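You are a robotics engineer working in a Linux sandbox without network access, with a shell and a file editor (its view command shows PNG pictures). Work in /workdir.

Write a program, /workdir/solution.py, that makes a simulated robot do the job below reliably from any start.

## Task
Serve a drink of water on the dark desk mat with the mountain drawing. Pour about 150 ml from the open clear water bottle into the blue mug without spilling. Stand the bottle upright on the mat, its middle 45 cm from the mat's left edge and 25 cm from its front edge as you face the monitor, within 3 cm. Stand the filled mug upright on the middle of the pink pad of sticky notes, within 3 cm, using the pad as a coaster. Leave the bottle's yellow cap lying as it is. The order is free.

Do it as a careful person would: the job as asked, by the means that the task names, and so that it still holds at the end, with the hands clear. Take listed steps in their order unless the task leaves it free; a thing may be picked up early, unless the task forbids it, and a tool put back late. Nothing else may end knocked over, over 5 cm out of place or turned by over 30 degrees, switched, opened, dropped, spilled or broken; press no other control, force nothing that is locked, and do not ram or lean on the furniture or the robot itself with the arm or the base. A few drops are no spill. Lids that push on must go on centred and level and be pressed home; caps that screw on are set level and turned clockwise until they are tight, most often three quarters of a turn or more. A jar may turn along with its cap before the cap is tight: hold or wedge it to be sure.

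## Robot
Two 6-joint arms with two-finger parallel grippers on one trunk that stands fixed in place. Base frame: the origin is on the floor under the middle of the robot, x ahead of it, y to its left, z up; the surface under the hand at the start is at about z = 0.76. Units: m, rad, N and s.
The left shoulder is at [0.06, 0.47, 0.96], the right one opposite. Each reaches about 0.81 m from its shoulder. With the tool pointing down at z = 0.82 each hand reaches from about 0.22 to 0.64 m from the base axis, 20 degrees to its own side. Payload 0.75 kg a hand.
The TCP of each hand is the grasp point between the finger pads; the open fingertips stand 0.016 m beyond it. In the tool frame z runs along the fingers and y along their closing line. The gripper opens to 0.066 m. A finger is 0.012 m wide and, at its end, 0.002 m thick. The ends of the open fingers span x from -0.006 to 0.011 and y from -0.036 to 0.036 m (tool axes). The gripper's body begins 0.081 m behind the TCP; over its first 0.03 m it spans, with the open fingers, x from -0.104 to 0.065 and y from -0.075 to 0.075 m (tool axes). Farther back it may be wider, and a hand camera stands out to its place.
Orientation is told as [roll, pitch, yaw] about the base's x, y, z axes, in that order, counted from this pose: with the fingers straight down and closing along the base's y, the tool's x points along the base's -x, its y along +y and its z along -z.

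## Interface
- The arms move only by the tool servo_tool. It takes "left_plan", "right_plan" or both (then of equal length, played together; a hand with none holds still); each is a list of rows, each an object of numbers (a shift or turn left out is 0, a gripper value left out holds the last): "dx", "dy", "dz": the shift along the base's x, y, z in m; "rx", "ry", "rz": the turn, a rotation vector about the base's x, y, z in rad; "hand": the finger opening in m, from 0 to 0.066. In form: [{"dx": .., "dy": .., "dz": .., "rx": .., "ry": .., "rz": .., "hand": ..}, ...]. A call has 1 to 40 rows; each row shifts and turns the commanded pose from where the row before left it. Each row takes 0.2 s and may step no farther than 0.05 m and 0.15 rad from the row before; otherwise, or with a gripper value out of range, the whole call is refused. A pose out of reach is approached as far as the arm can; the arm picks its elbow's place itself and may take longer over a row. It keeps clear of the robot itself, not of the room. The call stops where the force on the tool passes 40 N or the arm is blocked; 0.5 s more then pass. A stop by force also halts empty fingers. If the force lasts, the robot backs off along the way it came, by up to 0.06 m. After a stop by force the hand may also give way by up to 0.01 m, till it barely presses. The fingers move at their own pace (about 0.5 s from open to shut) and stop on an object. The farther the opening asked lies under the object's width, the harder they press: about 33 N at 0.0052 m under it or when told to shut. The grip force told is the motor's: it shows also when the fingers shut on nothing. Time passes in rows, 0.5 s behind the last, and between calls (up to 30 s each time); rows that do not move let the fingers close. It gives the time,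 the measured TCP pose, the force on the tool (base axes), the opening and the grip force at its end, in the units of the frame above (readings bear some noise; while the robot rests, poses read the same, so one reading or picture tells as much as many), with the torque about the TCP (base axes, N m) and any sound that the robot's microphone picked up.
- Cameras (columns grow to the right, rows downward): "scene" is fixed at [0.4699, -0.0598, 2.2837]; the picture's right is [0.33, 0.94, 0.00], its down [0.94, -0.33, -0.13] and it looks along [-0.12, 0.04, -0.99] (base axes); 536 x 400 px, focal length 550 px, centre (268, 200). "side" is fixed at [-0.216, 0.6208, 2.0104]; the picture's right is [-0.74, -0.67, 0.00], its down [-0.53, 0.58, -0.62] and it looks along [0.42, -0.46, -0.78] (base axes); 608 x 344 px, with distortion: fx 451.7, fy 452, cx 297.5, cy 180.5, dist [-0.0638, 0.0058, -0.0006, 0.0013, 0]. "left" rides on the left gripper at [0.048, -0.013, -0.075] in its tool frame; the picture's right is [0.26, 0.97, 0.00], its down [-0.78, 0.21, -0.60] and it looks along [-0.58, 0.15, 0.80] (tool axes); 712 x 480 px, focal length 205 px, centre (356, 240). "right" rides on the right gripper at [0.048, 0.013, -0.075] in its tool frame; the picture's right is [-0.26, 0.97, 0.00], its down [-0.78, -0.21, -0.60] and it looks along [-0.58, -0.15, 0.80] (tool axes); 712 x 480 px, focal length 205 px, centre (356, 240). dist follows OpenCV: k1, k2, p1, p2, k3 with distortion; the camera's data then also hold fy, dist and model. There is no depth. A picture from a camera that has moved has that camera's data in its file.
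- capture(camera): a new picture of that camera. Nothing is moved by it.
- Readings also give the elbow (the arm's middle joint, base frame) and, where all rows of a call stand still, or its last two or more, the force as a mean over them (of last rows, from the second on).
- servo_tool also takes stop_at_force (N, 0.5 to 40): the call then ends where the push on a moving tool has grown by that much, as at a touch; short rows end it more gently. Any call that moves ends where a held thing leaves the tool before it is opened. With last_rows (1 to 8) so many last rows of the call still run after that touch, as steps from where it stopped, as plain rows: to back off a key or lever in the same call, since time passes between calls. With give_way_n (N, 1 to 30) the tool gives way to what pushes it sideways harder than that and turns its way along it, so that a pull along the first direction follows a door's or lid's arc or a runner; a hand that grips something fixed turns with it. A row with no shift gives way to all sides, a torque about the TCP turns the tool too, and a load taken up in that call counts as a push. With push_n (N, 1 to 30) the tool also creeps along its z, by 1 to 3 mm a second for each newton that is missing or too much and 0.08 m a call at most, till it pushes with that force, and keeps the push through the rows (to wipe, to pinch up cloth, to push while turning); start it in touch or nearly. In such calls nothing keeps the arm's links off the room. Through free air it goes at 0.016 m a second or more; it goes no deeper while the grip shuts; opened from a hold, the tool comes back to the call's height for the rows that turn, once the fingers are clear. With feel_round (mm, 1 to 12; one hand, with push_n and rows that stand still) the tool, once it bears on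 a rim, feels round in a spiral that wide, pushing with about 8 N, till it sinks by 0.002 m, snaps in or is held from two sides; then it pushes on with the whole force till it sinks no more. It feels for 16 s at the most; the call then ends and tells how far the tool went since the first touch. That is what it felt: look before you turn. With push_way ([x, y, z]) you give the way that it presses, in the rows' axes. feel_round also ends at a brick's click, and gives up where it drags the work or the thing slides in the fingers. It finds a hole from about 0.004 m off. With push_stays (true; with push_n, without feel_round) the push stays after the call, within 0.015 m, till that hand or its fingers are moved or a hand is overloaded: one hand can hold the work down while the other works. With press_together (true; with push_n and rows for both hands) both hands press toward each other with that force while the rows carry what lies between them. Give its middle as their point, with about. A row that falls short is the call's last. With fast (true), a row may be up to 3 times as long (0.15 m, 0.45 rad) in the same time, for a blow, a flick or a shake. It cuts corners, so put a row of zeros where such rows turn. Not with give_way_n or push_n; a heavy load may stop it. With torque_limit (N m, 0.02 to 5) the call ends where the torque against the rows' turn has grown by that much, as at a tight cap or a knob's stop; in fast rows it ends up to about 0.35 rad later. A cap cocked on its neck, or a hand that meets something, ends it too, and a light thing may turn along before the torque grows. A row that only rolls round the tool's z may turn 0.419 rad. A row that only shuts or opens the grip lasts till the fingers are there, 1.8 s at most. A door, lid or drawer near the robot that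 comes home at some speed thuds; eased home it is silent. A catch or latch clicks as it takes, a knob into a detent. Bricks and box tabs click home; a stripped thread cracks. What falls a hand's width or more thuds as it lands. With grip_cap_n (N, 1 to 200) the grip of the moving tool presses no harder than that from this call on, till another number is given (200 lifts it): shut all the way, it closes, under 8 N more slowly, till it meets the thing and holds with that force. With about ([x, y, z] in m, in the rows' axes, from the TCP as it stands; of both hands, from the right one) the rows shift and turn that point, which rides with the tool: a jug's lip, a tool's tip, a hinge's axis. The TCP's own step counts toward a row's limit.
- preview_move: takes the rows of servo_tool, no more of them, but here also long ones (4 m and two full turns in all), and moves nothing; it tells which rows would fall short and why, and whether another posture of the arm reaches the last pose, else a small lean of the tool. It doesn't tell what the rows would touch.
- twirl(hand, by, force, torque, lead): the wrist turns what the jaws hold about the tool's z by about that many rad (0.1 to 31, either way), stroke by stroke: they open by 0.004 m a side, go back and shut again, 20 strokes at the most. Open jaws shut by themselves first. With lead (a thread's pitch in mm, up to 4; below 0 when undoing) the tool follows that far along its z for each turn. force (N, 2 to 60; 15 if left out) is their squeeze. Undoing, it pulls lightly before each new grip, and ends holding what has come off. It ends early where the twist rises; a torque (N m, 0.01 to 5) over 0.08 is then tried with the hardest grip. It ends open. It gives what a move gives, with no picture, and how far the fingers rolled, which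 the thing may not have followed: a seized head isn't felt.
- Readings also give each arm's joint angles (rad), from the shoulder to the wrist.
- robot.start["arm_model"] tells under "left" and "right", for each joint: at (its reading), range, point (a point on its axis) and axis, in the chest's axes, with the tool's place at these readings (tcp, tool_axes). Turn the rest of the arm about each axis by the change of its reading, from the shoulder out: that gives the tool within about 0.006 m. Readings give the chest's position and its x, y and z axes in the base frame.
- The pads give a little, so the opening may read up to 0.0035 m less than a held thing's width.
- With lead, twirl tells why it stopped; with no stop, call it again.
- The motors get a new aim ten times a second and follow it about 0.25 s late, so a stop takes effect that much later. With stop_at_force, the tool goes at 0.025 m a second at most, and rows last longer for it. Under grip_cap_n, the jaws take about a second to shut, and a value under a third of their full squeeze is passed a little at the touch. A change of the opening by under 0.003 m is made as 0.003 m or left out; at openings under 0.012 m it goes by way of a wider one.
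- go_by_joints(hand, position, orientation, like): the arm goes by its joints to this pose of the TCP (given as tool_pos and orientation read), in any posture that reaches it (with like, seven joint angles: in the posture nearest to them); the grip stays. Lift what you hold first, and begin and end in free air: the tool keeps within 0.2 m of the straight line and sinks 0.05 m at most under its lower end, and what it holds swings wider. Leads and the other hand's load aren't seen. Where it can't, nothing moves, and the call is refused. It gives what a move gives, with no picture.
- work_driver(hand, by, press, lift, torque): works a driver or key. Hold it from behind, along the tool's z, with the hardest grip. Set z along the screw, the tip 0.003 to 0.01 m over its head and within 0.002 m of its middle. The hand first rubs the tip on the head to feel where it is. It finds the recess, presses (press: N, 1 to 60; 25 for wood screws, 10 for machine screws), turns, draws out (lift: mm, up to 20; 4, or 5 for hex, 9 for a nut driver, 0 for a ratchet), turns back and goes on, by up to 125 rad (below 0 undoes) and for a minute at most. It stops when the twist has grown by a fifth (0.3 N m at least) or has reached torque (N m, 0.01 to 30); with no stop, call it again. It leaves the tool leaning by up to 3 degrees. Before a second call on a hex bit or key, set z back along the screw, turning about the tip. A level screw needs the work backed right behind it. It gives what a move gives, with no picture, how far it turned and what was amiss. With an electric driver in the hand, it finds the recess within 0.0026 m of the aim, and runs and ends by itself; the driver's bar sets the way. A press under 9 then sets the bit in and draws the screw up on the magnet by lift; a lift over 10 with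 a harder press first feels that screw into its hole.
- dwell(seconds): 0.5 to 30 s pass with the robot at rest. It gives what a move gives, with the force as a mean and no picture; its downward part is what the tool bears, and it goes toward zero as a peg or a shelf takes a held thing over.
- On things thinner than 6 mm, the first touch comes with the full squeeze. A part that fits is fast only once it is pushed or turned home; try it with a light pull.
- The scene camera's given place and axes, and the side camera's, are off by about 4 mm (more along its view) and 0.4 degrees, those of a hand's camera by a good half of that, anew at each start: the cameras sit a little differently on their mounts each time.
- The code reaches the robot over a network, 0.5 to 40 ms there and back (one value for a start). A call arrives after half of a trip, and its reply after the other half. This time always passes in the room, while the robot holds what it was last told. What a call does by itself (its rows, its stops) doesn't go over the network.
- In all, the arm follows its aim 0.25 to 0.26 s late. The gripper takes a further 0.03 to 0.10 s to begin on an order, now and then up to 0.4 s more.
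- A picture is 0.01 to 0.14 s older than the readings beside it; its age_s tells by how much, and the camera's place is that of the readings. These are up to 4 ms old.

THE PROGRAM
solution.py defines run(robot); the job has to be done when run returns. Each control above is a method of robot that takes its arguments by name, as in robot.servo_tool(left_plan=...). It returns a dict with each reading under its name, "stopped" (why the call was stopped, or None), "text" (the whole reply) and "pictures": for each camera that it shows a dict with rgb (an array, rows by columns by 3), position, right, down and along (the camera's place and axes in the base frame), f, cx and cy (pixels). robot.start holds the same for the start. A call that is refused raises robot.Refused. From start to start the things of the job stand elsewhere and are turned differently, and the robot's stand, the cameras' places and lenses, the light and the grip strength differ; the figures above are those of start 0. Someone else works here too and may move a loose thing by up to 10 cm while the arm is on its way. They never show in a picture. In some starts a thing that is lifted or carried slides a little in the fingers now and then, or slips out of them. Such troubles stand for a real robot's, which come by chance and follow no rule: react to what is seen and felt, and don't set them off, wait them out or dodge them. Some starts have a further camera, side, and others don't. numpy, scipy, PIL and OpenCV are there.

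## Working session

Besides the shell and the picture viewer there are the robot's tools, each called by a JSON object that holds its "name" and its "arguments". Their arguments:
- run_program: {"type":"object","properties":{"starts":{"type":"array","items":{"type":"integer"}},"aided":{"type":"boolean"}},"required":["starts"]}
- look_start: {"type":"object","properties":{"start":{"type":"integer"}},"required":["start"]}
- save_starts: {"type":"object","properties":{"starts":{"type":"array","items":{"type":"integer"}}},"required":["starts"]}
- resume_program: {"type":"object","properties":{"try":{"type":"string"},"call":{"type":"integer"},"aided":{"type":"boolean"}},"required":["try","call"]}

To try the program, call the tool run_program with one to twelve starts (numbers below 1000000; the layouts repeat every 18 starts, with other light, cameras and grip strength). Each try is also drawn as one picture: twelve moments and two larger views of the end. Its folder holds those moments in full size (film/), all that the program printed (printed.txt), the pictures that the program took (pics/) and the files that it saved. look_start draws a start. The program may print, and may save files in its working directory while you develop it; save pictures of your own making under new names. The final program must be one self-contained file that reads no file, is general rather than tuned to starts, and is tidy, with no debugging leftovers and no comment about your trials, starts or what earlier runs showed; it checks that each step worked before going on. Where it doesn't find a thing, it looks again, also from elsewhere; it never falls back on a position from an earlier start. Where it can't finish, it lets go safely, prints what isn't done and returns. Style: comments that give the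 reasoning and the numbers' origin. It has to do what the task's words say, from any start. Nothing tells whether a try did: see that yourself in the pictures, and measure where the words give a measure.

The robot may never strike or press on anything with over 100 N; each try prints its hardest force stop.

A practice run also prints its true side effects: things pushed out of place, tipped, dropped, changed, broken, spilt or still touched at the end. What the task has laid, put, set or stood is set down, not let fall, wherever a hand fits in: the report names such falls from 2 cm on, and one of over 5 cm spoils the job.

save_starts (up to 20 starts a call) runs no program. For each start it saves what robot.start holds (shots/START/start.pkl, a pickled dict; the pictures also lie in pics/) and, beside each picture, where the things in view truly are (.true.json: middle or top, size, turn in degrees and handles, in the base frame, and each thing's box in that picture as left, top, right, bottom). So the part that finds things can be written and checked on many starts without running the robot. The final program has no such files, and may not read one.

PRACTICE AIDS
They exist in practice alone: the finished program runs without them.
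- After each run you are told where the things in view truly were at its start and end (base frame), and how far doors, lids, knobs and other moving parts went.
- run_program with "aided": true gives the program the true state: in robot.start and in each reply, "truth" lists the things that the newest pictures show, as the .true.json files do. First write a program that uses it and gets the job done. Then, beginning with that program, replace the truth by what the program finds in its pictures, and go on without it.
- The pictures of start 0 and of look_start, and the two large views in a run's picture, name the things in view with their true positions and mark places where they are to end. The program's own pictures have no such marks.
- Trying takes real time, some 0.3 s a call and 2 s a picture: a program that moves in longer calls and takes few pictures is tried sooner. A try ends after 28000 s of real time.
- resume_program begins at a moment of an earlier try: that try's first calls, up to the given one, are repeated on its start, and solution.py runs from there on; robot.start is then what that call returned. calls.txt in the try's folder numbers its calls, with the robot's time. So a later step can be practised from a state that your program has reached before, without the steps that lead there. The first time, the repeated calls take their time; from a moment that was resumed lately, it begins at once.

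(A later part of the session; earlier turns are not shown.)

{"name": "run_program", "arguments": {"starts": [1052,1055,1058,1059,1060,1061,1062,1063], "aided": true}}

```text
start 1052: the program ran to its end; ended at 221 s after 233 calls; force stops 0; side effects: none; picture: runs/021_start1052/film.png
truly, at the start (base frame, m): water bottle middle [0.42, -0.34, 0.87], turned -90.0 degrees; mug middle [0.449, 0.067, 0.811], turned 90.0 degrees; desk mat top [0.37, -0.19, 0.763], turned -90.0 degrees; sticky notes middle [0.369, -0.221, 0.768], turned 52.0 degrees; amplifier volume knob middle [0.591, 0.082, 0.902], turned to 0.0 degrees (shut 0.0, open 270.0); amplifier valve middle [0.67, 0.046, 0.966], turned -90.0 degrees; desk mat middle [0.411, -0.204, 0.762], turned -90.0 degrees; headphone level knob middle [0.584, -0.416, 0.942], turned to 0.0 degrees (shut 0.0, open 270.0); monitor screen middle [0.689, -0.12, 1.184], turned to -0.0 degrees (shut 0.0, open 14.0); remote control middle [0.628, -0.006, 0.826], turned -90.0 degrees; valve amplifier middle [0.677, 0.108, 0.906], turned -90.0 degrees; portable drive middle [0.682, -0.022, 0.895], turned -90.0 degrees; lid middle [0.35, -0.43, 0.77], turned -90.0 degrees; organiser tray middle [0.646, -0.006, 0.825], turned -90.0 degrees
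truly, at the end (base frame, m): water bottle middle [0.469, -0.21, 0.87], turned -43.0 degrees; mug middle [0.372, -0.206, 0.821], turned 82.0 degrees; desk mat top [0.37, -0.19, 0.763], turned -90.0 degrees; sticky notes middle [0.369, -0.221, 0.768], turned 52.0 degrees; lid middle [0.35, -0.43, 0.77], turned -90.0 degrees; computer power button middle [0.589, -0.535, 0.979], slid to -0.0 (shut 0.0, open 0.002); headphone level knob middle [0.584, -0.416, 0.942], turned to 0.0 degrees (shut 0.0, open 270.0); watch puck middle [0.545, -0.476, 0.793], turned to 0.0 degrees (shut 0.0, open 88.0); wireless charger middle [0.569, -0.512, 0.77], turned -89.0 degrees; mini computer middle [0.686, -0.597, 0.961], turned -91.0 degrees
truly, parts that move: amplifier volume knob turns from 0 (shut) to 270 (open) degrees: 0 at the start, 0 to 0 on the way, 0 at the end; headphone level knob turns from 0 (shut) to 270 (open) degrees: 0 at the start, 0 to 0 on the way, 0 at the end; monitor screen turns from 0 (shut) to 14 (open) degrees: -0 at the start, -0 to -0 on the way, -0 at the end; watch puck turns from 0 (shut) to 88 (open) degrees: 0 at the start, 0 to 0 on the way, 0 at the end; computer power button slides from 0 (shut) to 2 (open) mm: -0 at the start, -0 to -0 on the way, -0 at the end; input button slides from 0 (shut) to 2 (open) mm: -0 at the start, -0 to -0 on the way, -0 at the end; amplifier gain switch turns from 0 (shut) to 34 (open) degrees: -0 at the start, -0 to -0 on the way, -0 at the end; amplifier power switch turns from 0 (shut) to 34 (open) degrees: -0 at the start, -0 to -0 on the way, -0 at the end
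[168] The mug holds 152 ml.
[233] Done: the drink is served.
bottle-goal [7.  0.7 0. ] mug-pad [-0.4 -2.9 10. ]

start 1055: the program ran to its end; ended at 284 s after 285 calls; force stops 0; side effects: none; picture: runs/021_start1055/film.png
truly, at the start (base frame, m): water bottle middle [0.478, 0.016, 0.87], turned -145.0 degrees; mug middle [0.424, 0.363, 0.811], turned 90.0 degrees; desk mat top [0.37, 0.06, 0.763], turned -90.0 degrees; sticky notes middle [0.286, -0.087, 0.768], turned 74.0 degrees; speaker middle [0.728, -0.731, 1.058], turned -117.0 degrees; amplifier volume knob middle [0.591, 0.332, 0.902], turned to 0.0 degrees (shut 0.0, open 270.0); amplifier valve middle [0.67, 0.296, 0.966], turned -90.0 degrees; monitor screen middle [0.689, 0.13, 1.184], turned to -0.0 degrees (shut 0.0, open 14.0); headphones middle [0.766, -0.508, 0.992], turned 4.0 degrees; speaker stand middle [0.726, -0.727, 0.838], turned -117.0 degrees; mini computer middle [0.686, -0.347, 0.961], turned -91.0 degrees; headphone charging cradle middle [0.766, -0.508, 0.884], turned -90.0 degrees; drive dock middle [0.686, -0.348, 0.894], turned -91.0 degrees; media keypad middle [0.636, -0.399, 0.768], turned -89.0 degrees; valve amplifier middle [0.677, 0.358, 0.906], turned -90.0 degrees
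truly, at the end (base frame, m): water bottle middle [0.463, 0.041, 0.87], turned -141.0 degrees; mug middle [0.292, -0.077, 0.821], turned 87.0 degrees; desk mat top [0.37, 0.06, 0.763], turned -90.0 degrees; sticky notes middle [0.286, -0.087, 0.768], turned 74.0 degrees; speaker middle [0.728, -0.731, 1.058], turned -117.0 degrees; mini computer middle [0.686, -0.347, 0.961], turned -91.0 degrees; headphones middle [0.766, -0.508, 0.992], turned 4.0 degrees; speaker stand middle [0.726, -0.727, 0.838], turned -117.0 degrees; amplifier volume knob middle [0.591, 0.332, 0.902], turned to 0.0 degrees (shut 0.0, open 270.0); drive dock middle [0.686, -0.348, 0.894], turned -91.0 degrees
truly, parts that move: amplifier volume knob turns from 0 (shut) to 270 (open) degrees: 0 at the start, 0 to 0 on the way, 0 at the end; monitor screen turns from 0 (shut) to 14 (open) degrees: -0 at the start, -0 to -0 on the way, -0 at the end; amplifier gain switch turns from 0 (shut) to 34 (open) degrees: -0 at the start, -0 to -0 on the way, -0 at the end; amplifier power switch turns from 0 (shut) to 34 (open) degrees: -0 at the start, -0 to -0 on the way, -0 at the end; screen standby button slides from 0 (shut) to 2 (open) mm: -0 at the start, -0 to -0 on the way, -0 at the end; headphone level knob turns from 0 (shut) to 270 (open) degrees: 0 at the start, 0 to 0 on the way, 0 at the end; watch puck turns from 0 (shut) to 88 (open) degrees: 0 at the start, 0 to 0 on the way, 0 at the end; mute button slides from 0 (shut) to 2 (open) mm: -0 at the start, -0 to -0 on the way, -0 at the end
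[14] Setback: the mug is not where it was.
[94] Setback: the bottle has slid in the fingers.
[245] The mug holds 147 ml.
[285] Done: the drink is served.
bottle-goal [ 3.  -1.9  0. ] mug-pad [ 4.1 -7.8 10. ]

start 1058: the program ran to its end; ended at 364 s after 250 calls; force stops 0; side effects: none; picture: runs/021_start1058/film.png
truly, at the start (base frame, m): water bottle middle [0.501, -0.203, 0.87], turned -84.0 degrees; mug middle [0.44, 0.14, 0.811], turned 90.0 degrees; desk mat top [0.42, -0.09, 0.763], turned -90.0 degrees; sticky notes middle [0.354, 0.001, 0.768], turned 63.0 degrees; amplifier volume knob middle [0.641, 0.182, 0.902], turned to 0.0 degrees (shut 0.0, open 270.0)
truly, at the end (base frame, m): water bottle middle [0.501, -0.203, 0.87], turned -84.0 degrees; mug middle [0.352, 0.017, 0.821], turned 94.0 degrees; desk mat top [0.42, -0.09, 0.763], turned -90.0 degrees; sticky notes middle [0.354, 0.001, 0.768], turned 63.0 degrees; mini computer middle [0.736, -0.497, 0.961], turned -91.0 degrees; lid middle [0.4, -0.33, 0.77], turned -90.0 degrees; headphone level knob middle [0.634, -0.316, 0.942], turned to 0.0 degrees (shut 0.0, open 270.0); drive dock middle [0.736, -0.498, 0.894], turned -91.0 degrees; watch puck middle [0.595, -0.376, 0.793], turned to 0.0 degrees (shut 0.0, open 88.0); wireless charger middle [0.619, -0.412, 0.77], turned -89.0 degrees; media keypad middle [0.686, -0.549, 0.768], turned -89.0 degrees; monitor power button middle [0.741, -0.345, 1.046], slid to -0.0 (shut 0.0, open 0.002)
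truly, parts that move: amplifier volume knob turns from 0 (shut) to 270 (open) degrees: 0 at the start, 0 to 0 on the way, 0 at the end; computer power button slides from 0 (shut) to 2 (open) mm: -0 at the start, -0 to -0 on the way, -0 at the end; mute button slides from 0 (shut) to 2 (open) mm: -0 at the start, -0 to -0 on the way, -0 at the end; screen standby button slides from 0 (shut) to 2 (open) mm: -0 at the start, -0 to -0 on the way, -0 at the end; headphone level knob turns from 0 (shut) to 270 (open) degrees: 0 at the start, 0 to 0 on the way, 0 at the end; watch puck turns from 0 (shut) to 88 (open) degrees: 0 at the start, 0 to 0 on the way, 0 at the end; previous track key slides from 0 (shut) to 3 (open) mm: -0 at the start, -0 to -0 on the way, -0 at the end; input button slides from 0 (shut) to 2 (open) mm: -0 at the start, -0 to -0 on the way, -0 at the end
[49] Setback: the bottle is not where it was.
[63] Setback: the bottle is not where it was.
[77] Setback: the bottle is not where it was.
[91] Setback: the bottle is not where it was.
[105] Setback: the bottle is not where it was.
[119] Setback: the bottle is not where it was.
[133] Setback: the bottle is not where it was.
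[147] Setback: the bottle is not where it was.
[161] Setback: the bottle is not where it was.
[175] Setback: the bottle is not where it was.
[189] Setback: the bottle is not where it was.
[203] Setback: the bottle is not where it was.
[217] Setback: the bottle is not where it was.
[231] Setback: the bottle is not where it was.
[245] Setback: the bottle is not where it was.
[250] Not done: pour the drink; stand the bottle on its place
bottle-goal [ -9.  -97.7   0. ] mug-pad [-1.  -3.8 10. ]

start 1059: the program ran to its end; ended at 356 s after 349 calls; force stops 0; side effects: none; picture: runs/021_start1059/film.png
truly, at the start (base frame, m): water bottle middle [0.446, -0.324, 0.87], turned -162.0 degrees; mug middle [0.447, 0.083, 0.811], turned 90.0 degrees; desk mat top [0.37, -0.19, 0.763], turned -90.0 degrees; sticky notes middle [0.332, -0.269, 0.768], turned -82.0 degrees; amplifier volume knob middle [0.591, 0.082, 0.902], turned to 0.0 degrees (shut 0.0, open 270.0); headphone level knob middle [0.584, -0.416, 0.942], turned to 0.0 degrees (shut 0.0, open 270.0); desk mat middle [0.411, -0.204, 0.762], turned -90.0 degrees; lid middle [0.35, -0.43, 0.77], turned -90.0 degrees; amplifier valve middle [0.67, 0.046, 0.966], turned -90.0 degrees; monitor screen middle [0.689, -0.12, 1.184], turned to -0.0 degrees (shut 0.0, open 14.0); headphone amplifier middle [0.67, -0.386, 0.94], turned -90.0 degrees; remote control middle [0.628, -0.006, 0.826], turned -90.0 degrees; valve amplifier middle [0.677, 0.108, 0.906], turned -90.0 degrees; remote control middle [0.628, -0.254, 0.826], turned -90.0 degrees; portable drive middle [0.682, -0.022, 0.895], turned -90.0 degrees; audio converter middle [0.671, -0.383, 0.897], turned -90.0 degrees
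truly, at the end (base frame, m): water bottle middle [0.457, -0.206, 0.87], turned -84.0 degrees; mug middle [0.326, -0.256, 0.821], turned 102.0 degrees; desk mat top [0.37, -0.19, 0.763], turned -90.0 degrees; sticky notes middle [0.333, -0.269, 0.768], turned -82.0 degrees; lid middle [0.35, -0.43, 0.77], turned -90.0 degrees; computer power button middle [0.589, -0.535, 0.979], slid to -0.0 (shut 0.0, open 0.002); headphone level knob middle [0.584, -0.416, 0.942], turned to 0.0 degrees (shut 0.0, open 270.0); input button middle [0.592, -0.416, 0.898], slid to -0.0 (shut 0.0, open 0.002); watch puck middle [0.545, -0.476, 0.793], turned to 0.0 degrees (shut 0.0, open 88.0); wireless charger middle [0.569, -0.512, 0.77], turned -89.0 degrees
truly, parts that move: amplifier volume knob turns from 0 (shut) to 270 (open) degrees: 0 at the start, 0 to 0 on the way, 0 at the end; headphone level knob turns from 0 (shut) to 270 (open) degrees: 0 at the start, 0 to 0 on the way, 0 at the end; monitor screen turns from 0 (shut) to 14 (open) degrees: -0 at the start, -0 to -0 on the way, -0 at the end; watch puck turns from 0 (shut) to 88 (open) degrees: 0 at the start, 0 to 0 on the way, 0 at the end; computer power button slides from 0 (shut) to 2 (open) mm: -0 at the start, -0 to -0 on the way, -0 at the end; laptop lid turns from 0 (shut) to 125 (open) degrees: 0 at the start, 0 to 0 on the way, 0 at the end; screen standby button slides from 0 (shut) to 2 (open) mm: -0 at the start, -0 to -0 on the way, -0 at the end; mute button slides from 0 (shut) to 2 (open) mm: -0 at the start, -0 to -0 on the way, -0 at the end
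[75] Setback: stopped in row 1 (right hand): the held thing left the tool; the commanded pose is now the measured one.
[132] Setback: the bottle has slid in the fingers.
[285] The mug holds 152 ml.
[349] Done: the drink is served.
bottle-goal [-7.   0.2  0. ] mug-pad [-1.5 -3.7 10. ]

start 1060: the program ran to its end; ended at 249 s after 247 calls; force stops 0; side effects: none; picture: runs/021_start1060/film.png
truly, at the start (base frame, m): water bottle middle [0.412, -0.289, 0.87], turned -51.0 degrees; mug middle [0.423, 0.046, 0.811], turned 90.0 degrees; desk mat top [0.37, -0.19, 0.763], turned -90.0 degrees; sticky notes middle [0.293, -0.225, 0.768], turned 174.0 degrees; headphone level knob middle [0.584, -0.416, 0.942], turned to 0.0 degrees (shut 0.0, open 270.0); amplifier volume knob middle [0.591, 0.082, 0.902], turned to 0.0 degrees (shut 0.0, open 270.0); headphone amplifier middle [0.67, -0.387, 0.94], turned -90.0 degrees; lid middle [0.35, -0.43, 0.77], turned -90.0 degrees; desk mat middle [0.41, -0.205, 0.762], turned -90.0 degrees; monitor screen middle [0.689, -0.12, 1.184], turned to -0.0 degrees (shut 0.0, open 14.0); audio converter middle [0.671, -0.383, 0.897], turned -90.0 degrees; remote control middle [0.628, -0.254, 0.826], turned -90.0 degrees; amplifier valve middle [0.67, 0.046, 0.966], turned -90.0 degrees; watch puck middle [0.545, -0.476, 0.793], turned to 0.0 degrees (shut 0.0, open 88.0); organiser tray middle [0.646, -0.246, 0.825], turned -90.0 degrees; remote control middle [0.628, -0.006, 0.826], turned -90.0 degrees
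truly, at the end (base frame, m): water bottle middle [0.453, -0.202, 0.87], turned -96.0 degrees; mug middle [0.294, -0.209, 0.821], turned 103.0 degrees; desk mat top [0.37, -0.19, 0.763], turned -90.0 degrees; sticky notes middle [0.294, -0.224, 0.768], turned 174.0 degrees; lid middle [0.35, -0.43, 0.77], turned -90.0 degrees; computer power button middle [0.589, -0.535, 0.979], slid to -0.0 (shut 0.0, open 0.002); headphone level knob middle [0.584, -0.416, 0.942], turned to 0.0 degrees (shut 0.0, open 270.0); watch puck middle [0.545, -0.476, 0.793], turned to 0.0 degrees (shut 0.0, open 88.0); wireless charger middle [0.569, -0.512, 0.77], turned -89.0 degrees
truly, parts that move: headphone level knob turns from 0 (shut) to 270 (open) degrees: 0 at the start, 0 to 0 on the way, 0 at the end; amplifier volume knob turns from 0 (shut) to 270 (open) degrees: 0 at the start, 0 to 0 on the way, 0 at the end; monitor screen turns from 0 (shut) to 14 (open) degrees: -0 at the start, -0 to -0 on the way, -0 at the end; watch puck turns from 0 (shut) to 88 (open) degrees: 0 at the start, 0 to 0 on the way, 0 at the end; monitor turntable turns from 0 (shut) to 6 (open) degrees: 0 at the start, 0 to 0 on the way, 0 at the end; computer power button slides from 0 (shut) to 2 (open) mm: -0 at the start, -0 to -0 on the way, -0 at the end; input button slides from 0 (shut) to 2 (open) mm: -0 at the start, -0 to -0 on the way, -0 at the end; laptop lid turns from 0 (shut) to 125 (open) degrees: 0 at the start, 0 to 0 on the way, 0 at the end
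[42] Setback: the bottle has slid in the fingers.
[186] The mug holds 147 ml.
[247] Done: the drink is served.
bottle-goal [-9.   2.7  0. ] mug-pad [ 3.9 -2.4 10. ]

start 1061: the program ran to its end; ended at 167 s after 189 calls; force stops 0; side effects: none; picture: runs/021_start1061/film.png
truly, at the start (base frame, m): water bottle middle [0.348, -0.187, 0.87], turned -110.0 degrees; mug middle [0.415, 0.2, 0.811], turned 90.0 degrees; desk mat top [0.37, -0.04, 0.763], turned -90.0 degrees; sticky notes middle [0.256, -0.011, 0.768], turned 151.0 degrees; amplifier volume knob middle [0.591, 0.232, 0.902], turned to 0.0 degrees (shut 0.0, open 270.0); desk mat middle [0.41, -0.055, 0.762], turned -90.0 degrees; lid middle [0.35, -0.28, 0.77], turned -90.0 degrees; amplifier valve middle [0.67, 0.196, 0.966], turned -90.0 degrees; headphone level knob middle [0.584, -0.266, 0.942], turned to 0.0 degrees (shut 0.0, open 270.0); remote control middle [0.628, 0.144, 0.826], turned -90.0 degrees; portable drive middle [0.682, 0.128, 0.895], turned -90.0 degrees; monitor screen middle [0.689, 0.03, 1.184], turned to -0.0 degrees (shut 0.0, open 14.0); valve amplifier middle [0.677, 0.258, 0.906], turned -90.0 degrees; organiser tray middle [0.647, 0.144, 0.825], turned -90.0 degrees; remote control middle [0.628, -0.104, 0.826], turned -90.0 degrees; game controller middle [0.695, 0.008, 0.918], turned -84.0 degrees
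truly, at the end (base frame, m): water bottle middle [0.461, -0.054, 0.87], turned -133.0 degrees; mug middle [0.261, 0.003, 0.821], turned 87.0 degrees; desk mat top [0.37, -0.04, 0.763], turned -90.0 degrees; sticky notes middle [0.256, -0.012, 0.768], turned 151.0 degrees; mini computer middle [0.686, -0.447, 0.961], turned -91.0 degrees; drive dock middle [0.686, -0.448, 0.894], turned -91.0 degrees; media keypad middle [0.636, -0.499, 0.768], turned -89.0 degrees; headphones middle [0.766, -0.608, 0.992], turned 4.0 degrees; speaker middle [0.728, -0.831, 1.058], turned -117.0 degrees; headphone level knob middle [0.584, -0.266, 0.942], turned to 0.0 degrees (shut 0.0, open 270.0); wireless charger middle [0.569, -0.362, 0.77], turned -89.0 degrees; watch puck middle [0.545, -0.326, 0.793], turned to 0.0 degrees (shut 0.0, open 88.0); headphone charging cradle middle [0.766, -0.608, 0.884], turned -90.0 degrees; lid middle [0.35, -0.28, 0.77], turned -90.0 degrees
truly, parts that move: amplifier volume knob turns from 0 (shut) to 270 (open) degrees: 0 at the start, 0 to 0 on the way, 0 at the end; headphone level knob turns from 0 (shut) to 270 (open) degrees: 0 at the start, 0 to 0 on the way, 0 at the end; monitor screen turns from 0 (shut) to 14 (open) degrees: -0 at the start, -0 to -0 on the way, -0 at the end; computer power button slides from 0 (shut) to 2 (open) mm: -0 at the start, -0 to -0 on the way, -0 at the end; laptop lid turns from 0 (shut) to 125 (open) degrees: 0 at the start, 0 to 0 on the way, 0 at the end; amplifier power switch turns from 0 (shut) to 34 (open) degrees: -0 at the start, -0 to -0 on the way, -0 at the end; amplifier gain switch turns from 0 (shut) to 34 (open) degrees: -0 at the start, -0 to -0 on the way, -0 at the end; screen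 standby button slides from 0 (shut) to 2 (open) mm: -0 at the start, -0 to -0 on the way, -0 at the end
[167] The mug holds 156 ml.
[189] Done: the drink is served.
bottle-goal [1.  0.5 0. ] mug-pad [ 0.9 -5.4 10. ]

start 1062: the program ran to its end; ended at 238 s after 238 calls; force stops 0; side effects: none; picture: runs/021_start1062/film.png
truly, at the start (base frame, m): water bottle middle [0.477, -0.094, 0.87], turned -170.0 degrees; mug middle [0.422, 0.262, 0.811], turned 90.0 degrees; desk mat top [0.37, -0.04, 0.763], turned -90.0 degrees; sticky notes middle [0.276, 0.046, 0.768], turned -82.0 degrees; amplifier volume knob middle [0.591, 0.232, 0.902], turned to 0.0 degrees (shut 0.0, open 270.0); amplifier valve middle [0.67, 0.196, 0.966], turned -90.0 degrees; valve amplifier middle [0.677, 0.258, 0.906], turned -90.0 degrees; wooden lid middle [0.64, 0.375, 0.837], turned -90.0 degrees; desk mat middle [0.41, -0.055, 0.762], turned -90.0 degrees; wooden card box middle [0.64, 0.375, 0.824], turned -90.0 degrees; remote control middle [0.628, 0.144, 0.826], turned -90.0 degrees; portable drive middle [0.682, 0.128, 0.895], turned -90.0 degrees; headphone level knob middle [0.584, -0.266, 0.942], turned to 0.0 degrees (shut 0.0, open 270.0); lid middle [0.35, -0.28, 0.77], turned -90.0 degrees; organiser tray middle [0.647, 0.144, 0.825], turned -90.0 degrees; stylus middle [0.685, 0.311, 0.816], turned -88.0 degrees
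truly, at the end (base frame, m): water bottle middle [0.457, -0.055, 0.87], turned -135.0 degrees; mug middle [0.273, 0.06, 0.821], turned 91.0 degrees; desk mat top [0.37, -0.04, 0.763], turned -90.0 degrees; sticky notes middle [0.276, 0.046, 0.768], turned -82.0 degrees; mini computer middle [0.686, -0.447, 0.961], turned -91.0 degrees; drive dock middle [0.686, -0.448, 0.894], turned -91.0 degrees; headphones middle [0.766, -0.608, 0.992], turned 4.0 degrees; media keypad middle [0.636, -0.499, 0.768], turned -89.0 degrees; headphone level knob middle [0.584, -0.266, 0.942], turned to 0.0 degrees (shut 0.0, open 270.0); wireless charger middle [0.569, -0.362, 0.77], turned -89.0 degrees; watch puck middle [0.545, -0.326, 0.793], turned to 0.0 degrees (shut 0.0, open 88.0); speaker middle [0.728, -0.831, 1.058], turned -117.0 degrees; headphone charging cradle middle [0.766, -0.608, 0.884], turned -90.0 degrees; lid middle [0.35, -0.28, 0.77], turned -90.0 degrees
truly, parts that move: amplifier volume knob turns from 0 (shut) to 270 (open) degrees: 0 at the start, 0 to 0 on the way, 0 at the end; headphone level knob turns from 0 (shut) to 270 (open) degrees: 0 at the start, 0 to 0 on the way, 0 at the end; monitor screen turns from 0 (shut) to 14 (open) degrees: -0 at the start, -0 to -0 on the way, -0 at the end; computer power button slides from 0 (shut) to 2 (open) mm: -0 at the start, -0 to -0 on the way, -0 at the end; laptop lid turns from 0 (shut) to 125 (open) degrees: 0 at the start, 0 to 0 on the way, 0 at the end; amplifier power switch turns from 0 (shut) to 34 (open) degrees: -0 at the start, -0 to -0 on the way, -0 at the end; amplifier gain switch turns from 0 (shut) to 34 (open) degrees: -0 at the start, -0 to -0 on the way, -0 at the end; screen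 standby button slides from 0 (shut) to 2 (open) mm: -0 at the start, -0 to -0 on the way, -0 at the end
[74] Setback: the bottle has slid in the fingers.
[215] The mug holds 149 ml.
[238] Done: the drink is served.
bottle-goal [-5.   2.4  0. ] mug-pad [-3.  -4.8 10. ]

start 1063: the program ran to its end; ended at 157 s after 173 calls; force stops 0; side effects: none; picture: runs/021_start1063/film.png
truly, at the start (base frame, m): water bottle middle [0.471, -0.089, 0.87], turned 41.0 degrees; mug middle [0.416, 0.06, 0.811], turned 90.0 degrees; desk mat top [0.37, -0.04, 0.763], turned -90.0 degrees; sticky notes middle [0.27, 0.002, 0.768], turned 152.0 degrees; amplifier volume knob middle [0.591, 0.232, 0.902], turned to 0.0 degrees (shut 0.0, open 270.0); amplifier valve middle [0.67, 0.196, 0.966], turned -90.0 degrees; desk mat middle [0.41, -0.055, 0.762], turned -90.0 degrees; remote control middle [0.628, 0.144, 0.826], turned -90.0 degrees; portable drive middle [0.682, 0.128, 0.895], turned -90.0 degrees; monitor screen middle [0.689, 0.03, 1.184], turned to -0.0 degrees (shut 0.0, open 14.0); valve amplifier middle [0.677, 0.258, 0.906], turned -90.0 degrees; organiser tray middle [0.647, 0.144, 0.825], turned -90.0 degrees; speaker middle [0.728, -0.831, 1.058], turned -117.0 degrees; game controller middle [0.695, 0.008, 0.918], turned -84.0 degrees; monitor turntable middle [0.747, 0.022, 1.011], turned to 0.0 degrees (shut 0.0, open 6.0)
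truly, at the end (base frame, m): water bottle middle [0.459, -0.055, 0.87], turned 45.0 degrees; mug middle [0.27, 0.014, 0.821], turned 79.0 degrees; desk mat top [0.37, -0.04, 0.763], turned -90.0 degrees; sticky notes middle [0.27, 0.002, 0.768], turned 152.0 degrees; mini computer middle [0.686, -0.447, 0.961], turned -91.0 degrees; drive dock middle [0.686, -0.448, 0.894], turned -91.0 degrees; headphones middle [0.766, -0.608, 0.992], turned 4.0 degrees; headphone level knob middle [0.584, -0.266, 0.942], turned to 0.0 degrees (shut 0.0, open 270.0); speaker middle [0.728, -0.831, 1.058], turned -117.0 degrees; wireless charger middle [0.569, -0.362, 0.77], turned -89.0 degrees; watch puck middle [0.545, -0.326, 0.793], turned to 0.0 degrees (shut 0.0, open 88.0); headphone charging cradle middle [0.766, -0.608, 0.884], turned -90.0 degrees; lid middle [0.35, -0.28, 0.77], turned -90.0 degrees
truly, parts that move: amplifier volume knob turns from 0 (shut) to 270 (open) degrees: 0 at the start, 0 to 0 on the way, 0 at the end; monitor screen turns from 0 (shut) to 14 (open) degrees: -0 at the start, -0 to -0 on the way, -0 at the end; monitor turntable turns from 0 (shut) to 6 (open) degrees: 0 at the start, 0 to 0 on the way, 0 at the end; computer power button slides from 0 (shut) to 2 (open) mm: -0 at the start, -0 to -0 on the way, -0 at the end; amplifier gain switch turns from 0 (shut) to 34 (open) degrees: -0 at the start, -0 to -0 on the way, -0 at the end; screen standby button slides from 0 (shut) to 2 (open) mm: -0 at the start, -0 to -0 on the way, -0 at the end; mute button slides from 0 (shut) to 2 (open) mm: -0 at the start, -0 to -0 on the way, -0 at the end; headphone level knob turns from 0 (shut) to 270 (open) degrees: 0 at the start, 0 to 0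 on the way, 0 at the end
[151] The mug holds 152 ml.
[173] Done: the drink is served.
bottle-goal [-3.   2.2  0. ] mug-pad [-6.  -3.5 10. ]
```

```bash
cd /workdir; cat dev/show.sh; dev/show.sh runs/021_start1058 30 66 | cut -c1-220; ls runs/021_start1058/pics | head -80 | tr '\n' ' '; cat dev/trace.py
```

```text
#!/bin/sh
# show.sh run from to : condensed log
grep -v -E "\]   follow +$|find_cap|-----$|set_opening" $1/out.txt | awk -v a=$2 -v b=$3 '{n=substr($0,2,3)+0; if(n>=a&&n<=b)print}' | sed -E "s/'water bottle'/B/; s/'mug'/M/; s/, 'sticky notes'.*//; s/ F \[[^]]*\]//; s/\.0([],])/\1/g; s/ +/ /g" | cut -c1-170
[ 30 30.9] follow load [339.9 -5.5 773.5] tilt 0.1 
[ 31 31.6] follow load [340.2 -5.9 772.7] tilt 0.0 
[ 32 32.3] follow load [340.9 -7. 772.4] tilt 0.3 
[ 34 35.2] move left to [302.5 -1.2 933. ] err(tool) [-1.7 1.6 5.4] rot [0.5 0.7 0.4] w 0.0300 sl [ 3. 16. 8. 3. 5. 3.] 
[ 35 35.2] truth {B: ([501, -203, 870], 0), M: ([352, 17, 821], 0)
[ 35 35.2] find_pad [340.5 -7.1 763. ] q 0.17 
[ 35 35.2] find_mug [340.8 -5.1 763. ] q 0.34 
[ 35 35.2] find_bottle [ 488.8 -207.1 763. ] q 0.25 
[ 35 35.2] plan_route room [35.1 59.1] min 35.1 len 572.4 
[ 36 39.9] move left to [ 240. 550. 1060.] err(tool) [ -2.6 -3.6 -14.3] rot [-0.6 -1.2 -0.1] w 0.0300 sl [ 3. 16. 8. 3. 5. 3.] 
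[ 37 39.9] truth {B: ([501, -203, 870], 0), M: ([352, 17, 821], 0)
[ 37 39.9] find_pad [340.4 -7.1 763. ] q 0.17 
[ 37 39.9] find_mug [338.8 -5.1 763. ] q 0.50 
[ 37 39.9] fit_rim [338.6 -5.1 763. ] q 0.60 
[ 37 39.9] find_mug [340.6 -5.1 773. ] q 0.54 
[ 37 39.9] fit_rim [339.7 -5.5 773. ] q 0.56 
[ 37 39.9] find_handle 93.0 
[ 37 39.9] find_bottle [ 488.8 -207.1 763. ] q 0.25 
[ 37 39.9] serve az 58.9 watch [330. 32.2 964.9] [-56.1 60. 0. ]
[ 38 41.1] plan_route room [55.1 56.4] min 55.1 len 533.6 
[ 39 44.2] move left to [302.9 186.4 998. ] err(tool) [1.9 3.8 0.8] rot [-1.5 0.5 0.2] w 0.0660 sl [ 3. 16. 8. 3. 5. 3.] 
[ 40 44.2] truth {B: ([501, -203, 870], 0), M: ([352, 17, 821], 0)
[ 40 44.2] find_pad [340.3 -7.2 763. ] q 0.18 
[ 40 44.2] find_mug [338.8 -5.1 763. ] q 0.50 
[ 40 44.2] fit_rim [338.8 -5.2 763. ] q 0.61 
[ 40 44.2] find_mug [340.8 -5.2 773. ] q 0.53 
[ 40 44.2] fit_rim [339.4 -5.8 773. ] q 0.62 
[ 40 44.2] find_bottle [ 488.8 -207.1 763. ] q 0.25 
[ 41 44.2] truth {B: ([501, -203, 870], 0), M: ([352, 17, 821], 0)
[ 41 44.2] locate span 3 [-2.3 -0.9 0.6] [0.3 0. 0. ] (0.5s)
[ 41 44.2] correct left offs [-0.9 0.5 0.5 -1.2 2.1 -3.1] q [-49.7 87.2 103.1 4.4 51.6 -0.9] 
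[ 41 44.2] plan_route room [78.7 56.4] min 56.4 len 162.9 
[ 42 46.7] move left to [330. 32.2 964.9] err(tool) [ 3.5 -1.7 5.5] rot [ 0.1 0.6 -0.1] w 0.0660 sl [ 3. 16. 8. 3. 5. 3.] 
[ 43 46.7] truth {B: ([501, -203, 870], 0), M: ([352, 17, 821], 0)
[ 43 46.7] locate span 3 [ 3.1 2.4 -0.3] [ 0.2 -0.2 0.2] (0.5s)
[ 43 46.7] correct left offs [-0.4 0.6 0.6 -1. 2.1 -2.9] q [-58.2 63.4 83.4 3.3 38.6 -1.3] 
[ 43 46.7] find_mug [339.7 -5.5 773. ] q 0.88 
[ 43 46.7] fit_rim [339.8 -7. 773. ] q 0.82 
[ 43 46.7] fit_rim [339.8 -7. 773. ] q 0.82 
[ 44 50.4] plan_route room [32.4 35.6] min 32.4 len 390.9 (0.6s)
[ 45 53.2] move right to [ 386.5 -406. 974.8] err(tool) [ 7.1 -2.7 2.7] rot [-0.1 1.1 -1. ] w 0.0660 sl [ 2. 16. 7. 5. 5. 5.] 
[ 46 53.2] truth {B: ([501, -203, 870], 0), M: ([352, 17, 821], 0)
[ 46 53.2] find_pad [340.3 -7.3 763. ] q 0.17 
[ 46 53.2] find_mug [ 586.8 -471.1 763. ] q 0.01 
[ 46 53.2] find_bottle [ 488.8 -207.1 763. ] q 0.26 
[ 46 53.2] plan_route room [33.9 35.6] min 33.9 len 157.0 (0.6s)
[ 47 55.7] move right to [ 368.3 -268.1 902. ] err(tool) [-1.1 2. 1.2] rot [-0. 0.2 0.5] w 0.0660 sl [ 2. 16. 7. 5. 5. 5.] 
[ 48 55.7] truth {B: ([501, -203, 870], 0), M: ([352, 17, 821], 0)
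[ 48 55.7] find_pad [340.3 -7.2 763. ] q 0.17 
[ 48 55.7] find_mug [ 586.8 -471.1 763. ] q 0.01 
[ 48 55.7] find_bottle [ 488.8 -207.1 763. ] q 0.26 
[ 49 55.7] truth {B: ([501, -203, 870], 0), M: ([352, 17, 821], 0)
[ 49 55.7] fit_bottle foot [ 511.5 -237.8 769.2] dlabel [ 23.2 -26.5 6.1] lean [0.3 2.7] q 1.11 (1.2s)
[ 49 55.7] PRINT Setback: the bottle is not where it was.
[ 50 55.7] truth {B: ([501, -203, 870], 0), M: ([352, 17, 821], 0)
[ 50 55.7] find_pad [340.3 -7.2 763. ] q 0.17 
[ 50 55.7] find_mug [ 586.8 -471.1 763. ] q 0.02 
[ 50 55.7] find_bottle [ 488.8 -207.1 763. ] q 0.26 
[ 50 55.7] plan_route room [36.3 35. ] min 34.8 len 387.9 (0.6s)
[ 51 61] move right to [ 370. -610. 1060.] err(tool) [2. 2.2 1.2] rot [-0.6 0. 0.7] w 0.0660 sl [ 2. 16. 7. 5. 5. 5.] 
[ 51 61] plan_route room [56. 59.1] min 56.0 len 533.8 
[ 52 65.2] move left to [ 240. 550. 1060.] err(tool) [-1.6 0.3 -7.3] rot [ 1.1 -1.3 0.2] w 0.0660 sl [ 3. 16. 8. 3. 5. 3.] 
[ 53 65.2] truth {B: ([501, -203, 870], 0), M: ([352, 17, 821], 0)
[ 53 65.2] find_pad [340.4 -7.1 763. ] q 0.17 
[ 53 65.2] find_mug [338.8 -5.1 763. ] q 0.50 
[ 53 65.2] fit_rim [338.7 -5.4 763. ] q 0.57 
[ 53 65.2] find_mug [340.7 -5.4 773. ] q 0.54 
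[ 53 65.2] fit_rim [339.4 -5.9 773. ] q 0.59 
[ 53 65.2] find_handle 93.0 
[ 53 65.2] find_bottle [ 488.8 -209.1 763. ] q 0.23 
[ 53 65.2] serve az 58.9 watch [329.8 31.8 964.9] [-56.1 60. 0. ]
[ 53 65.2] plan_route room [56.7 56.4] min 56.4 len 535.1 
[ 54 68.6] move left to [303.3 187.1 995.6] err(tool) [1.5 2.1 2.9] rot [-0.9 1.1 -0.2] w 0.0660 sl [ 3. 16. 8. 3. 5. 3.] 
[ 55 68.6] truth {B: ([501, -203, 870], 0), M: ([352, 17, 821], 0)
[ 55 68.6] find_pad [340.3 -7.2 763. ] q 0.17 
[ 55 68.6] find_mug [338.8 -5.1 763. ] q 0.50 
[ 55 68.6] fit_rim [338.6 -5.4 763. ] q 0.59 
[ 55 68.6] find_mug [340.6 -5.4 773. ] q 0.54 
[ 55 68.6] fit_rim [339.4 -5.9 773. ] q 0.60 
[ 55 68.6] find_bottle [ 488.8 -209.1 763. ] q 0.24 
[ 56 68.6] truth {B: ([501, -203, 870], 0), M: ([352, 17, 821], 0)
[ 56 68.6] locate span 3 [-1.9 -2.8 0. ] [-0.1 0.1 -0.2] (0.5s)
[ 56 68.6] correct left offs [-1. 0.4 0.4 -1. 2. -3.2] q [-49.1 86.4 103. 2.4 51.1 0.6] 
[ 56 68.6] plan_route room [77.6 56.4] min 56.4 len 158.6 
[ 57 71] move left to [329.8 31.8 964.9] err(tool) [ 4.6 -2.3 2.9] rot [-0.1 0.1 0.1] w 0.0660 sl [ 3. 16. 8. 3. 5. 3.] 
[ 58 71] truth {B: ([501, -203, 870], 0), M: ([352, 17, 821], 0)
[ 58 71] locate span 3 [3.4 2.8 0.5] [ 0.2 -0.1 0.3] (0.4s)
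[ 58 71] correct left offs [-0.4 0.5 0.5 -1. 2.2 -2.9] q [-58.4 64.2 84.3 3.8 38.1 -1.6] 
[ 58 71] find_mug [339.4 -5.9 773. ] q 0.86 
[ 58 71] fit_rim [339.9 -6.9 773. ] q 0.81 
[ 58 71] fit_rim [339.9 -6.9 773. ] q 0.81 
[ 58 71] plan_route room [34.9 35.3] min 34.6 len 379.1 (0.6s)
[ 59 74.2] move right to [ 384.9 -408.6 983.6] err(tool) [-2.1 -4.8 -0.7] rot [ 0.5 -0.6 -0.8] w 0.0660 sl [ 2. 16. 7. 5. 5. 5.] 
[ 60 74.2] truth {B: ([501, -203, 870], 0), M: ([352, 17, 821], 0)
[ 60 74.2] find_pad [340.3 -7.2 763. ] q 0.17 
[ 60 74.2] find_mug [ 586.8 -471.1 763. ] q 0.01 
[ 60 74.2] find_bottle [ 488.8 -207.1 763. ] q 0.26 
[ 60 74.2] plan_route room [35.7 35.3] min 34.7 len 167.5 (0.5s)
[ 61 76.9] move right to [ 368.1 -269.7 902. ] err(tool) [-0.4 1.1 -0.7] rot [-0.1 0.3 0.1] w 0.0660 sl [ 2. 16. 7. 5. 5. 5.] 
[ 62 76.9] truth {B: ([501, -203, 870], 0), M: ([352, 17, 821], 0)
[ 62 76.9] find_pad [340.3 -7.3 763. ] q 0.17 
[ 62 76.9] find_mug [ 586.8 -471.1 763. ] q 0.02 
[ 62 76.9] find_bottle [ 488.8 -207.1 763. ] q 0.26 
[ 63 76.9] truth {B: ([501, -203, 870], 0), M: ([352, 17, 821], 0)
[ 63 76.9] fit_bottle foot [ 508.7 -238.1 769.1] dlabel [ 23. -23.8 5.9] lean [1.9 3.3] q 1.08 (1.1s)
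[ 63 76.9] PRINT Setback: the bottle is not where it was.
[ 64 76.9] truth {B: ([501, -203, 870], 0), M: ([352, 17, 821], 0)
[ 64 76.9] find_pad [340.2 -7.3 763. ] q 0.17 
[ 64 76.9] find_mug [ 586.8 -471.1 763. ] q 0.02 
[ 64 76.9] find_bottle [ 488.8 -207.1 763. ] q 0.26 
[ 64 76.9] plan_route room [35.2 35. ] min 34.7 len 386.2 (0.6s)
[ 65 82.1] move right to [ 370. -610. 1060.] err(tool) [-1.5 5.7 1.3] rot [-0.3 -0.2 0.1] w 0.0660 sl [ 2. 16. 7. 5. 5. 5.] 
[ 65 82.1] plan_route room [55.3 59.1] min 55.3 len 531.4 
[ 66 86.2] move left to [ 240. 550. 1060.] err(tool) [-2.9 -1.3 -7.6] rot [ 0.9 -0.9 0.3] w 0.0660 sl [ 3. 16. 8. 3. 5. 3.] 
000_left.json 000_left.png 000_right.json 000_right.png 000_scene.json 000_scene.png 000_side.json 000_side.png 004_scene.json 004_scene.png 005_left.json 005_left.png 006_right.json 006_right.png 007_scene.json 007_scene.png 010_scene.json 010_scene.png 011_left.json 011_left.png 013_left.json 013_left.png 015_left.json 015_left.png 020_left.json 020_left.png 021_scene.json 021_scene.png 024_scene.json 024_scene.png 025_left.json 025_left.png 028_scene.json 028_scene.png 029_left.json 029_left.png 038_scene.json 038_scene.png 040_scene.json 040_scene.png 043_scene.json 043_scene.png 044_left.json 044_left.png 046_left.json 046_left.png 050_scene.json 050_scene.png 052_scene.json 052_scene.png 053_right.json 053_right.png 054_scene.json 054_scene.png 058_scene.json 058_scene.png 060_scene.json 060_scene.png 061_left.json 061_left.png 063_left.json 063_left.png 066_scene.json 066_scene.png 068_scene.json 068_scene.png 069_right.json 069_right.png 070_scene.json 070_scene.png 074_scene.json 074_scene.png 076_scene.json 076_scene.png 077_left.json 077_left.png 079_left.json 079_left.png 082_scene.json 082_scene.png 

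# ======== development wrapper (not part of the final file) ========
import time as _time, pickle as _pickle, traceback as _tb, builtins as _b
np.set_printoptions(precision=1, suppress=True, linewidth=220)
_OUT = None; _LOG = []; _S = dict(t=0.0, n=0, cpu=0.0)
def _w(*a):
    _OUT.write(f"[{_S['n']:3d} {_S['t']:6.1f}] " + ' '.join(str(x) for x in a) + '\n'); _OUT.flush()
def print(*a):
    _b.print(f"[{_S['n']}]", *a); _w('PRINT', *a)
def _mm(v): return np.round(np.asarray(v, float) * 1000, 1)
def _dg(v): return np.round(np.degrees(v), 1)
class _Robot:
    def __init__(s, r): s.r = r; s.start = r.start; s.Refused = r.Refused; s.truth = None
    def __getattr__(s, name):
        def call(**kw):
            t0 = _time.time(); r = getattr(s.r, name)(**kw); _S['n'] += 1
            _S['wall_' + name] = _S.get('wall_' + name, 0) + _time.time() - t0
            if 't' in r: _S['t'] = r['t']
            if r.get('truth'): s.truth = r['truth']
            if name == 'capture':
                _S['pic'] = (_S['n'], kw['camera'], r['pictures'][kw['camera']])
                tr = {t['name']: (_mm(t['centre']).tolist(), t.get('tilt')) for t in r.get('truth') or [] if t['name'] in ('mug', 'water bottle', 'sticky notes') and 'centre' in t}
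                if tr: _w('  truth', tr)
            else:
                extra = [l for l in r['text'].split('\n') if not l.startswith(('left', 'right', 'chest', 't:', 'stops so'))]
                if extra or r['stopped']: _w('  TEXT', extra, r['stopped'])
                _LOG.append(dict(kind=name, n=_S['n'], kw=kw, r={k: v for k, v in r.items() if k not in ('pictures', 'truth', 'text')}))
            return r
        return call
def _wrap(owner, name, show, before=False):
    f = owner[name] if isinstance(owner, dict) else getattr(owner, name)
    def g(*a, **k):
        if before: _w(name, show(a, None))
        t0 = _time.process_time(); r = f(*a, **k); dt = _time.process_time() - t0
        if not before:
            try: _w(' ', name, show(a, r), f'({dt:.1f}s)' if dt > 0.25 else '')
            except Exception as e: _w(' ', name, 'show failed', repr(e))
        return r
    if isinstance(owner, dict): owner[name] = g
    else: setattr(owner, name, g)
def _keep(kind, view, **kw):
    _LOG.append(dict(kind=kind, n=_S['pic'][0], cam=_S['pic'][1], pos=view.pos, axes=view.axes, **kw)); return ''
def _err(a, r):
    arm = a[0]; pos, axes = pose_of(np.atleast_2d(a[1])[-1]); p, R = arm.pose
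    return f"{arm.hand} to {_mm(pos)} err(tool) {_mm(axes.T @ (p - pos))} rot {_dg(axes.T @ turn_between(axes, R))} w {arm.width:.4f} F {arm.reply[arm.hand + '_contact_force']} sl {_mm(arm.slack).round()}"
_G = globals()
_wrap(Arm, 'move', _err)
_wrap(Arm, 'correct', lambda a, r: f"{a[0].hand} offs {_dg(a[0].offsets)} q {_dg(a[0].joints)}")
_wrap(Arm, 'find_camera', lambda a, r: f"{a[0].hand} {_mm(a[0].camera.pos)}")
_wrap(Arm, 'take', lambda a, r: f"{a[0].hand} width {a[0].width} foot(tool) {_mm(a[0].grip.foot)}")
_wrap(Arm, 'set_opening', lambda a, r: f"{a[0].hand} width {a[0].width} at {_mm(a[0].pose[0])}")
_wrap(Arm, 'follow', lambda a, r: _LOG.append(dict(kind='follow', n=_S['n'], hand=a[0].hand, want=joints_of(a[0].hand, a[0].wrist, a[1], a[2]) - a[0].offsets, got=a[0].joints, slack=a[0].slack.copy(), outcome=r)) or (f"load {_mm(a[0].load[0])} tilt {_dg(np.arccos(a[0].load[1][2]))}" if a[0].grip else ''))
_wrap(MatMap, 'locate', lambda a, r: f"span {a[2]} " + ('FAILED' if r is None else f"{_mm(r.pos - a[1].pos)} {_dg(turn_between(a[1].axes, r.axes))}"))
_wrap(_G, 'find_mat', lambda a, r: r and f"{_mm(r[0])} {_dg(r[1])} {_mm(r[2])}")
for _n in ('find_pad', 'find_cap', 'find_bottle', 'find_mug'):
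    _wrap(_G, _n, lambda a, r: f"{_mm(r[0])} q {r[1]:.2f}")
_wrap(_G, 'fit_rim', lambda a, r: f"{_mm(r[0])} q {r[1]:.2f}" + _keep('rim', a[0], start=a[1], fit=r))
_wrap(_G, 'find_handle', lambda a, r: _dg(r))
_fr0 = fit_ring
def fit_ring(*a):
    r = _fr0(*a); _S['qr'] = r[1]
    if a[2]: _w('  fit_ring', f"d {_mm(r[0][0] - a[1][0])} q {r[1]:.2f}", _keep('fit_ring', a[0], start=a[1], fit=r))
    return r
for _n in ('fit_bottle', 'fit_mug'):
    _wrap(_G, _n, lambda a, r, _n=_n: f"foot {_mm(r[0][0])} dlabel {_mm(r[0][0] - a[1][0] + .09 * (r[0][1] - a[1][1]))} lean {_dg(r[0][1][:2])} q {r[1]:.2f}" + _keep(_n, a[0], start=a[1], fit=r[0], q=r[1]))
_wrap(_G, 'fit_held_bottle', lambda a, r: f"q {r[1]:.2f} foot {_mm(r[0][0])} axis {_dg(r[0][1])}")
_wrap(_G, 'white_balance', lambda a, r: (100 * r).round())
FINDERS = {k: (_G[f.__name__], l) for k, (f, l) in FINDERS.items()}
_wrap(Job, 'check_load', lambda a, r: f"{a[1].grip.name} height {_mm(-a[1].grip.foot @ a[1].grip.axis)} axis(tool) {_dg(a[1].grip.axis)} loose {a[1].grip.loose} foot {_mm(a[1].load[0])} tilt {_dg(np.arccos(a[1].load[1][2]))}")
_wrap(_G, 'pouring_way', lambda a, r: f"tilt {_dg(a[3][-1])} err {_mm(a[4])} raise {_mm((r - pouring_stance(a[1], a[0].mug - a[4] * np.minimum(a[3] / FIRST_TILT, 1)[:, None], a[2], a[3]))[:, 2].max())}")
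_wrap(_G, 'water_in_mug', lambda a, r: f"{r}" + _keep('water', a[0], start=a[1], fit=r))
_wrap(_G, 'plan_route', lambda a, r: 'NONE' if r is None else f"room {_mm(a[0](r)[[0, -1]])} min {_mm(a[0](r).min())} len {_mm(np.linalg.norm(np.diff(r[:, :3], axis=0), axis=1).sum())}")
_wrap(Job, 'carry_mug', lambda a, r: f"{a[1].hand} pitch {_dg(a[1].grip.stance(np.zeros(3), 0.)[4])} side {np.sign(a[1].grip.foot[1])} az {_dg(a[1].taking)}->{_dg(a[1].setting)} to {_mm(a[1].target)} merit {_mm(a[1].merit)}", True)
_wrap(Job, 'serve', lambda a, r: f"az {_dg(a[1])} watch {_mm(a[2][:3])} {_dg(a[2][3:])}", True)
for _n in ('survey', 'take_bottle', 'stand_bottle', 'pour', 'put_aside', 'undo_swing', 'lift', 'set_down', 'park', 'keep_track', 'travel', 'carry'):
    _wrap(Job, _n, lambda a, r: '-----', True)
def run(robot):
    global _OUT
    _OUT = open('out.txt', 'w'); t0 = _time.time(); r = _Robot(robot); job = None
    try:
        job = Job(r); job.run()
        d = job.desk; _b.print('bottle-goal', _mm(d.bottle - d.goal), 'mug-pad', _mm(d.mug - d.pad))
    except Exception:
        _w(_tb.format_exc()); raise
    finally:
        _w('wall', _time.time() - t0, 'cpu', _time.process_time(), {k: round(v) for k, v in _S.items() if k.startswith('wall')})
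        _pickle.dump(_LOG, open('log.pkl', 'wb'))
```

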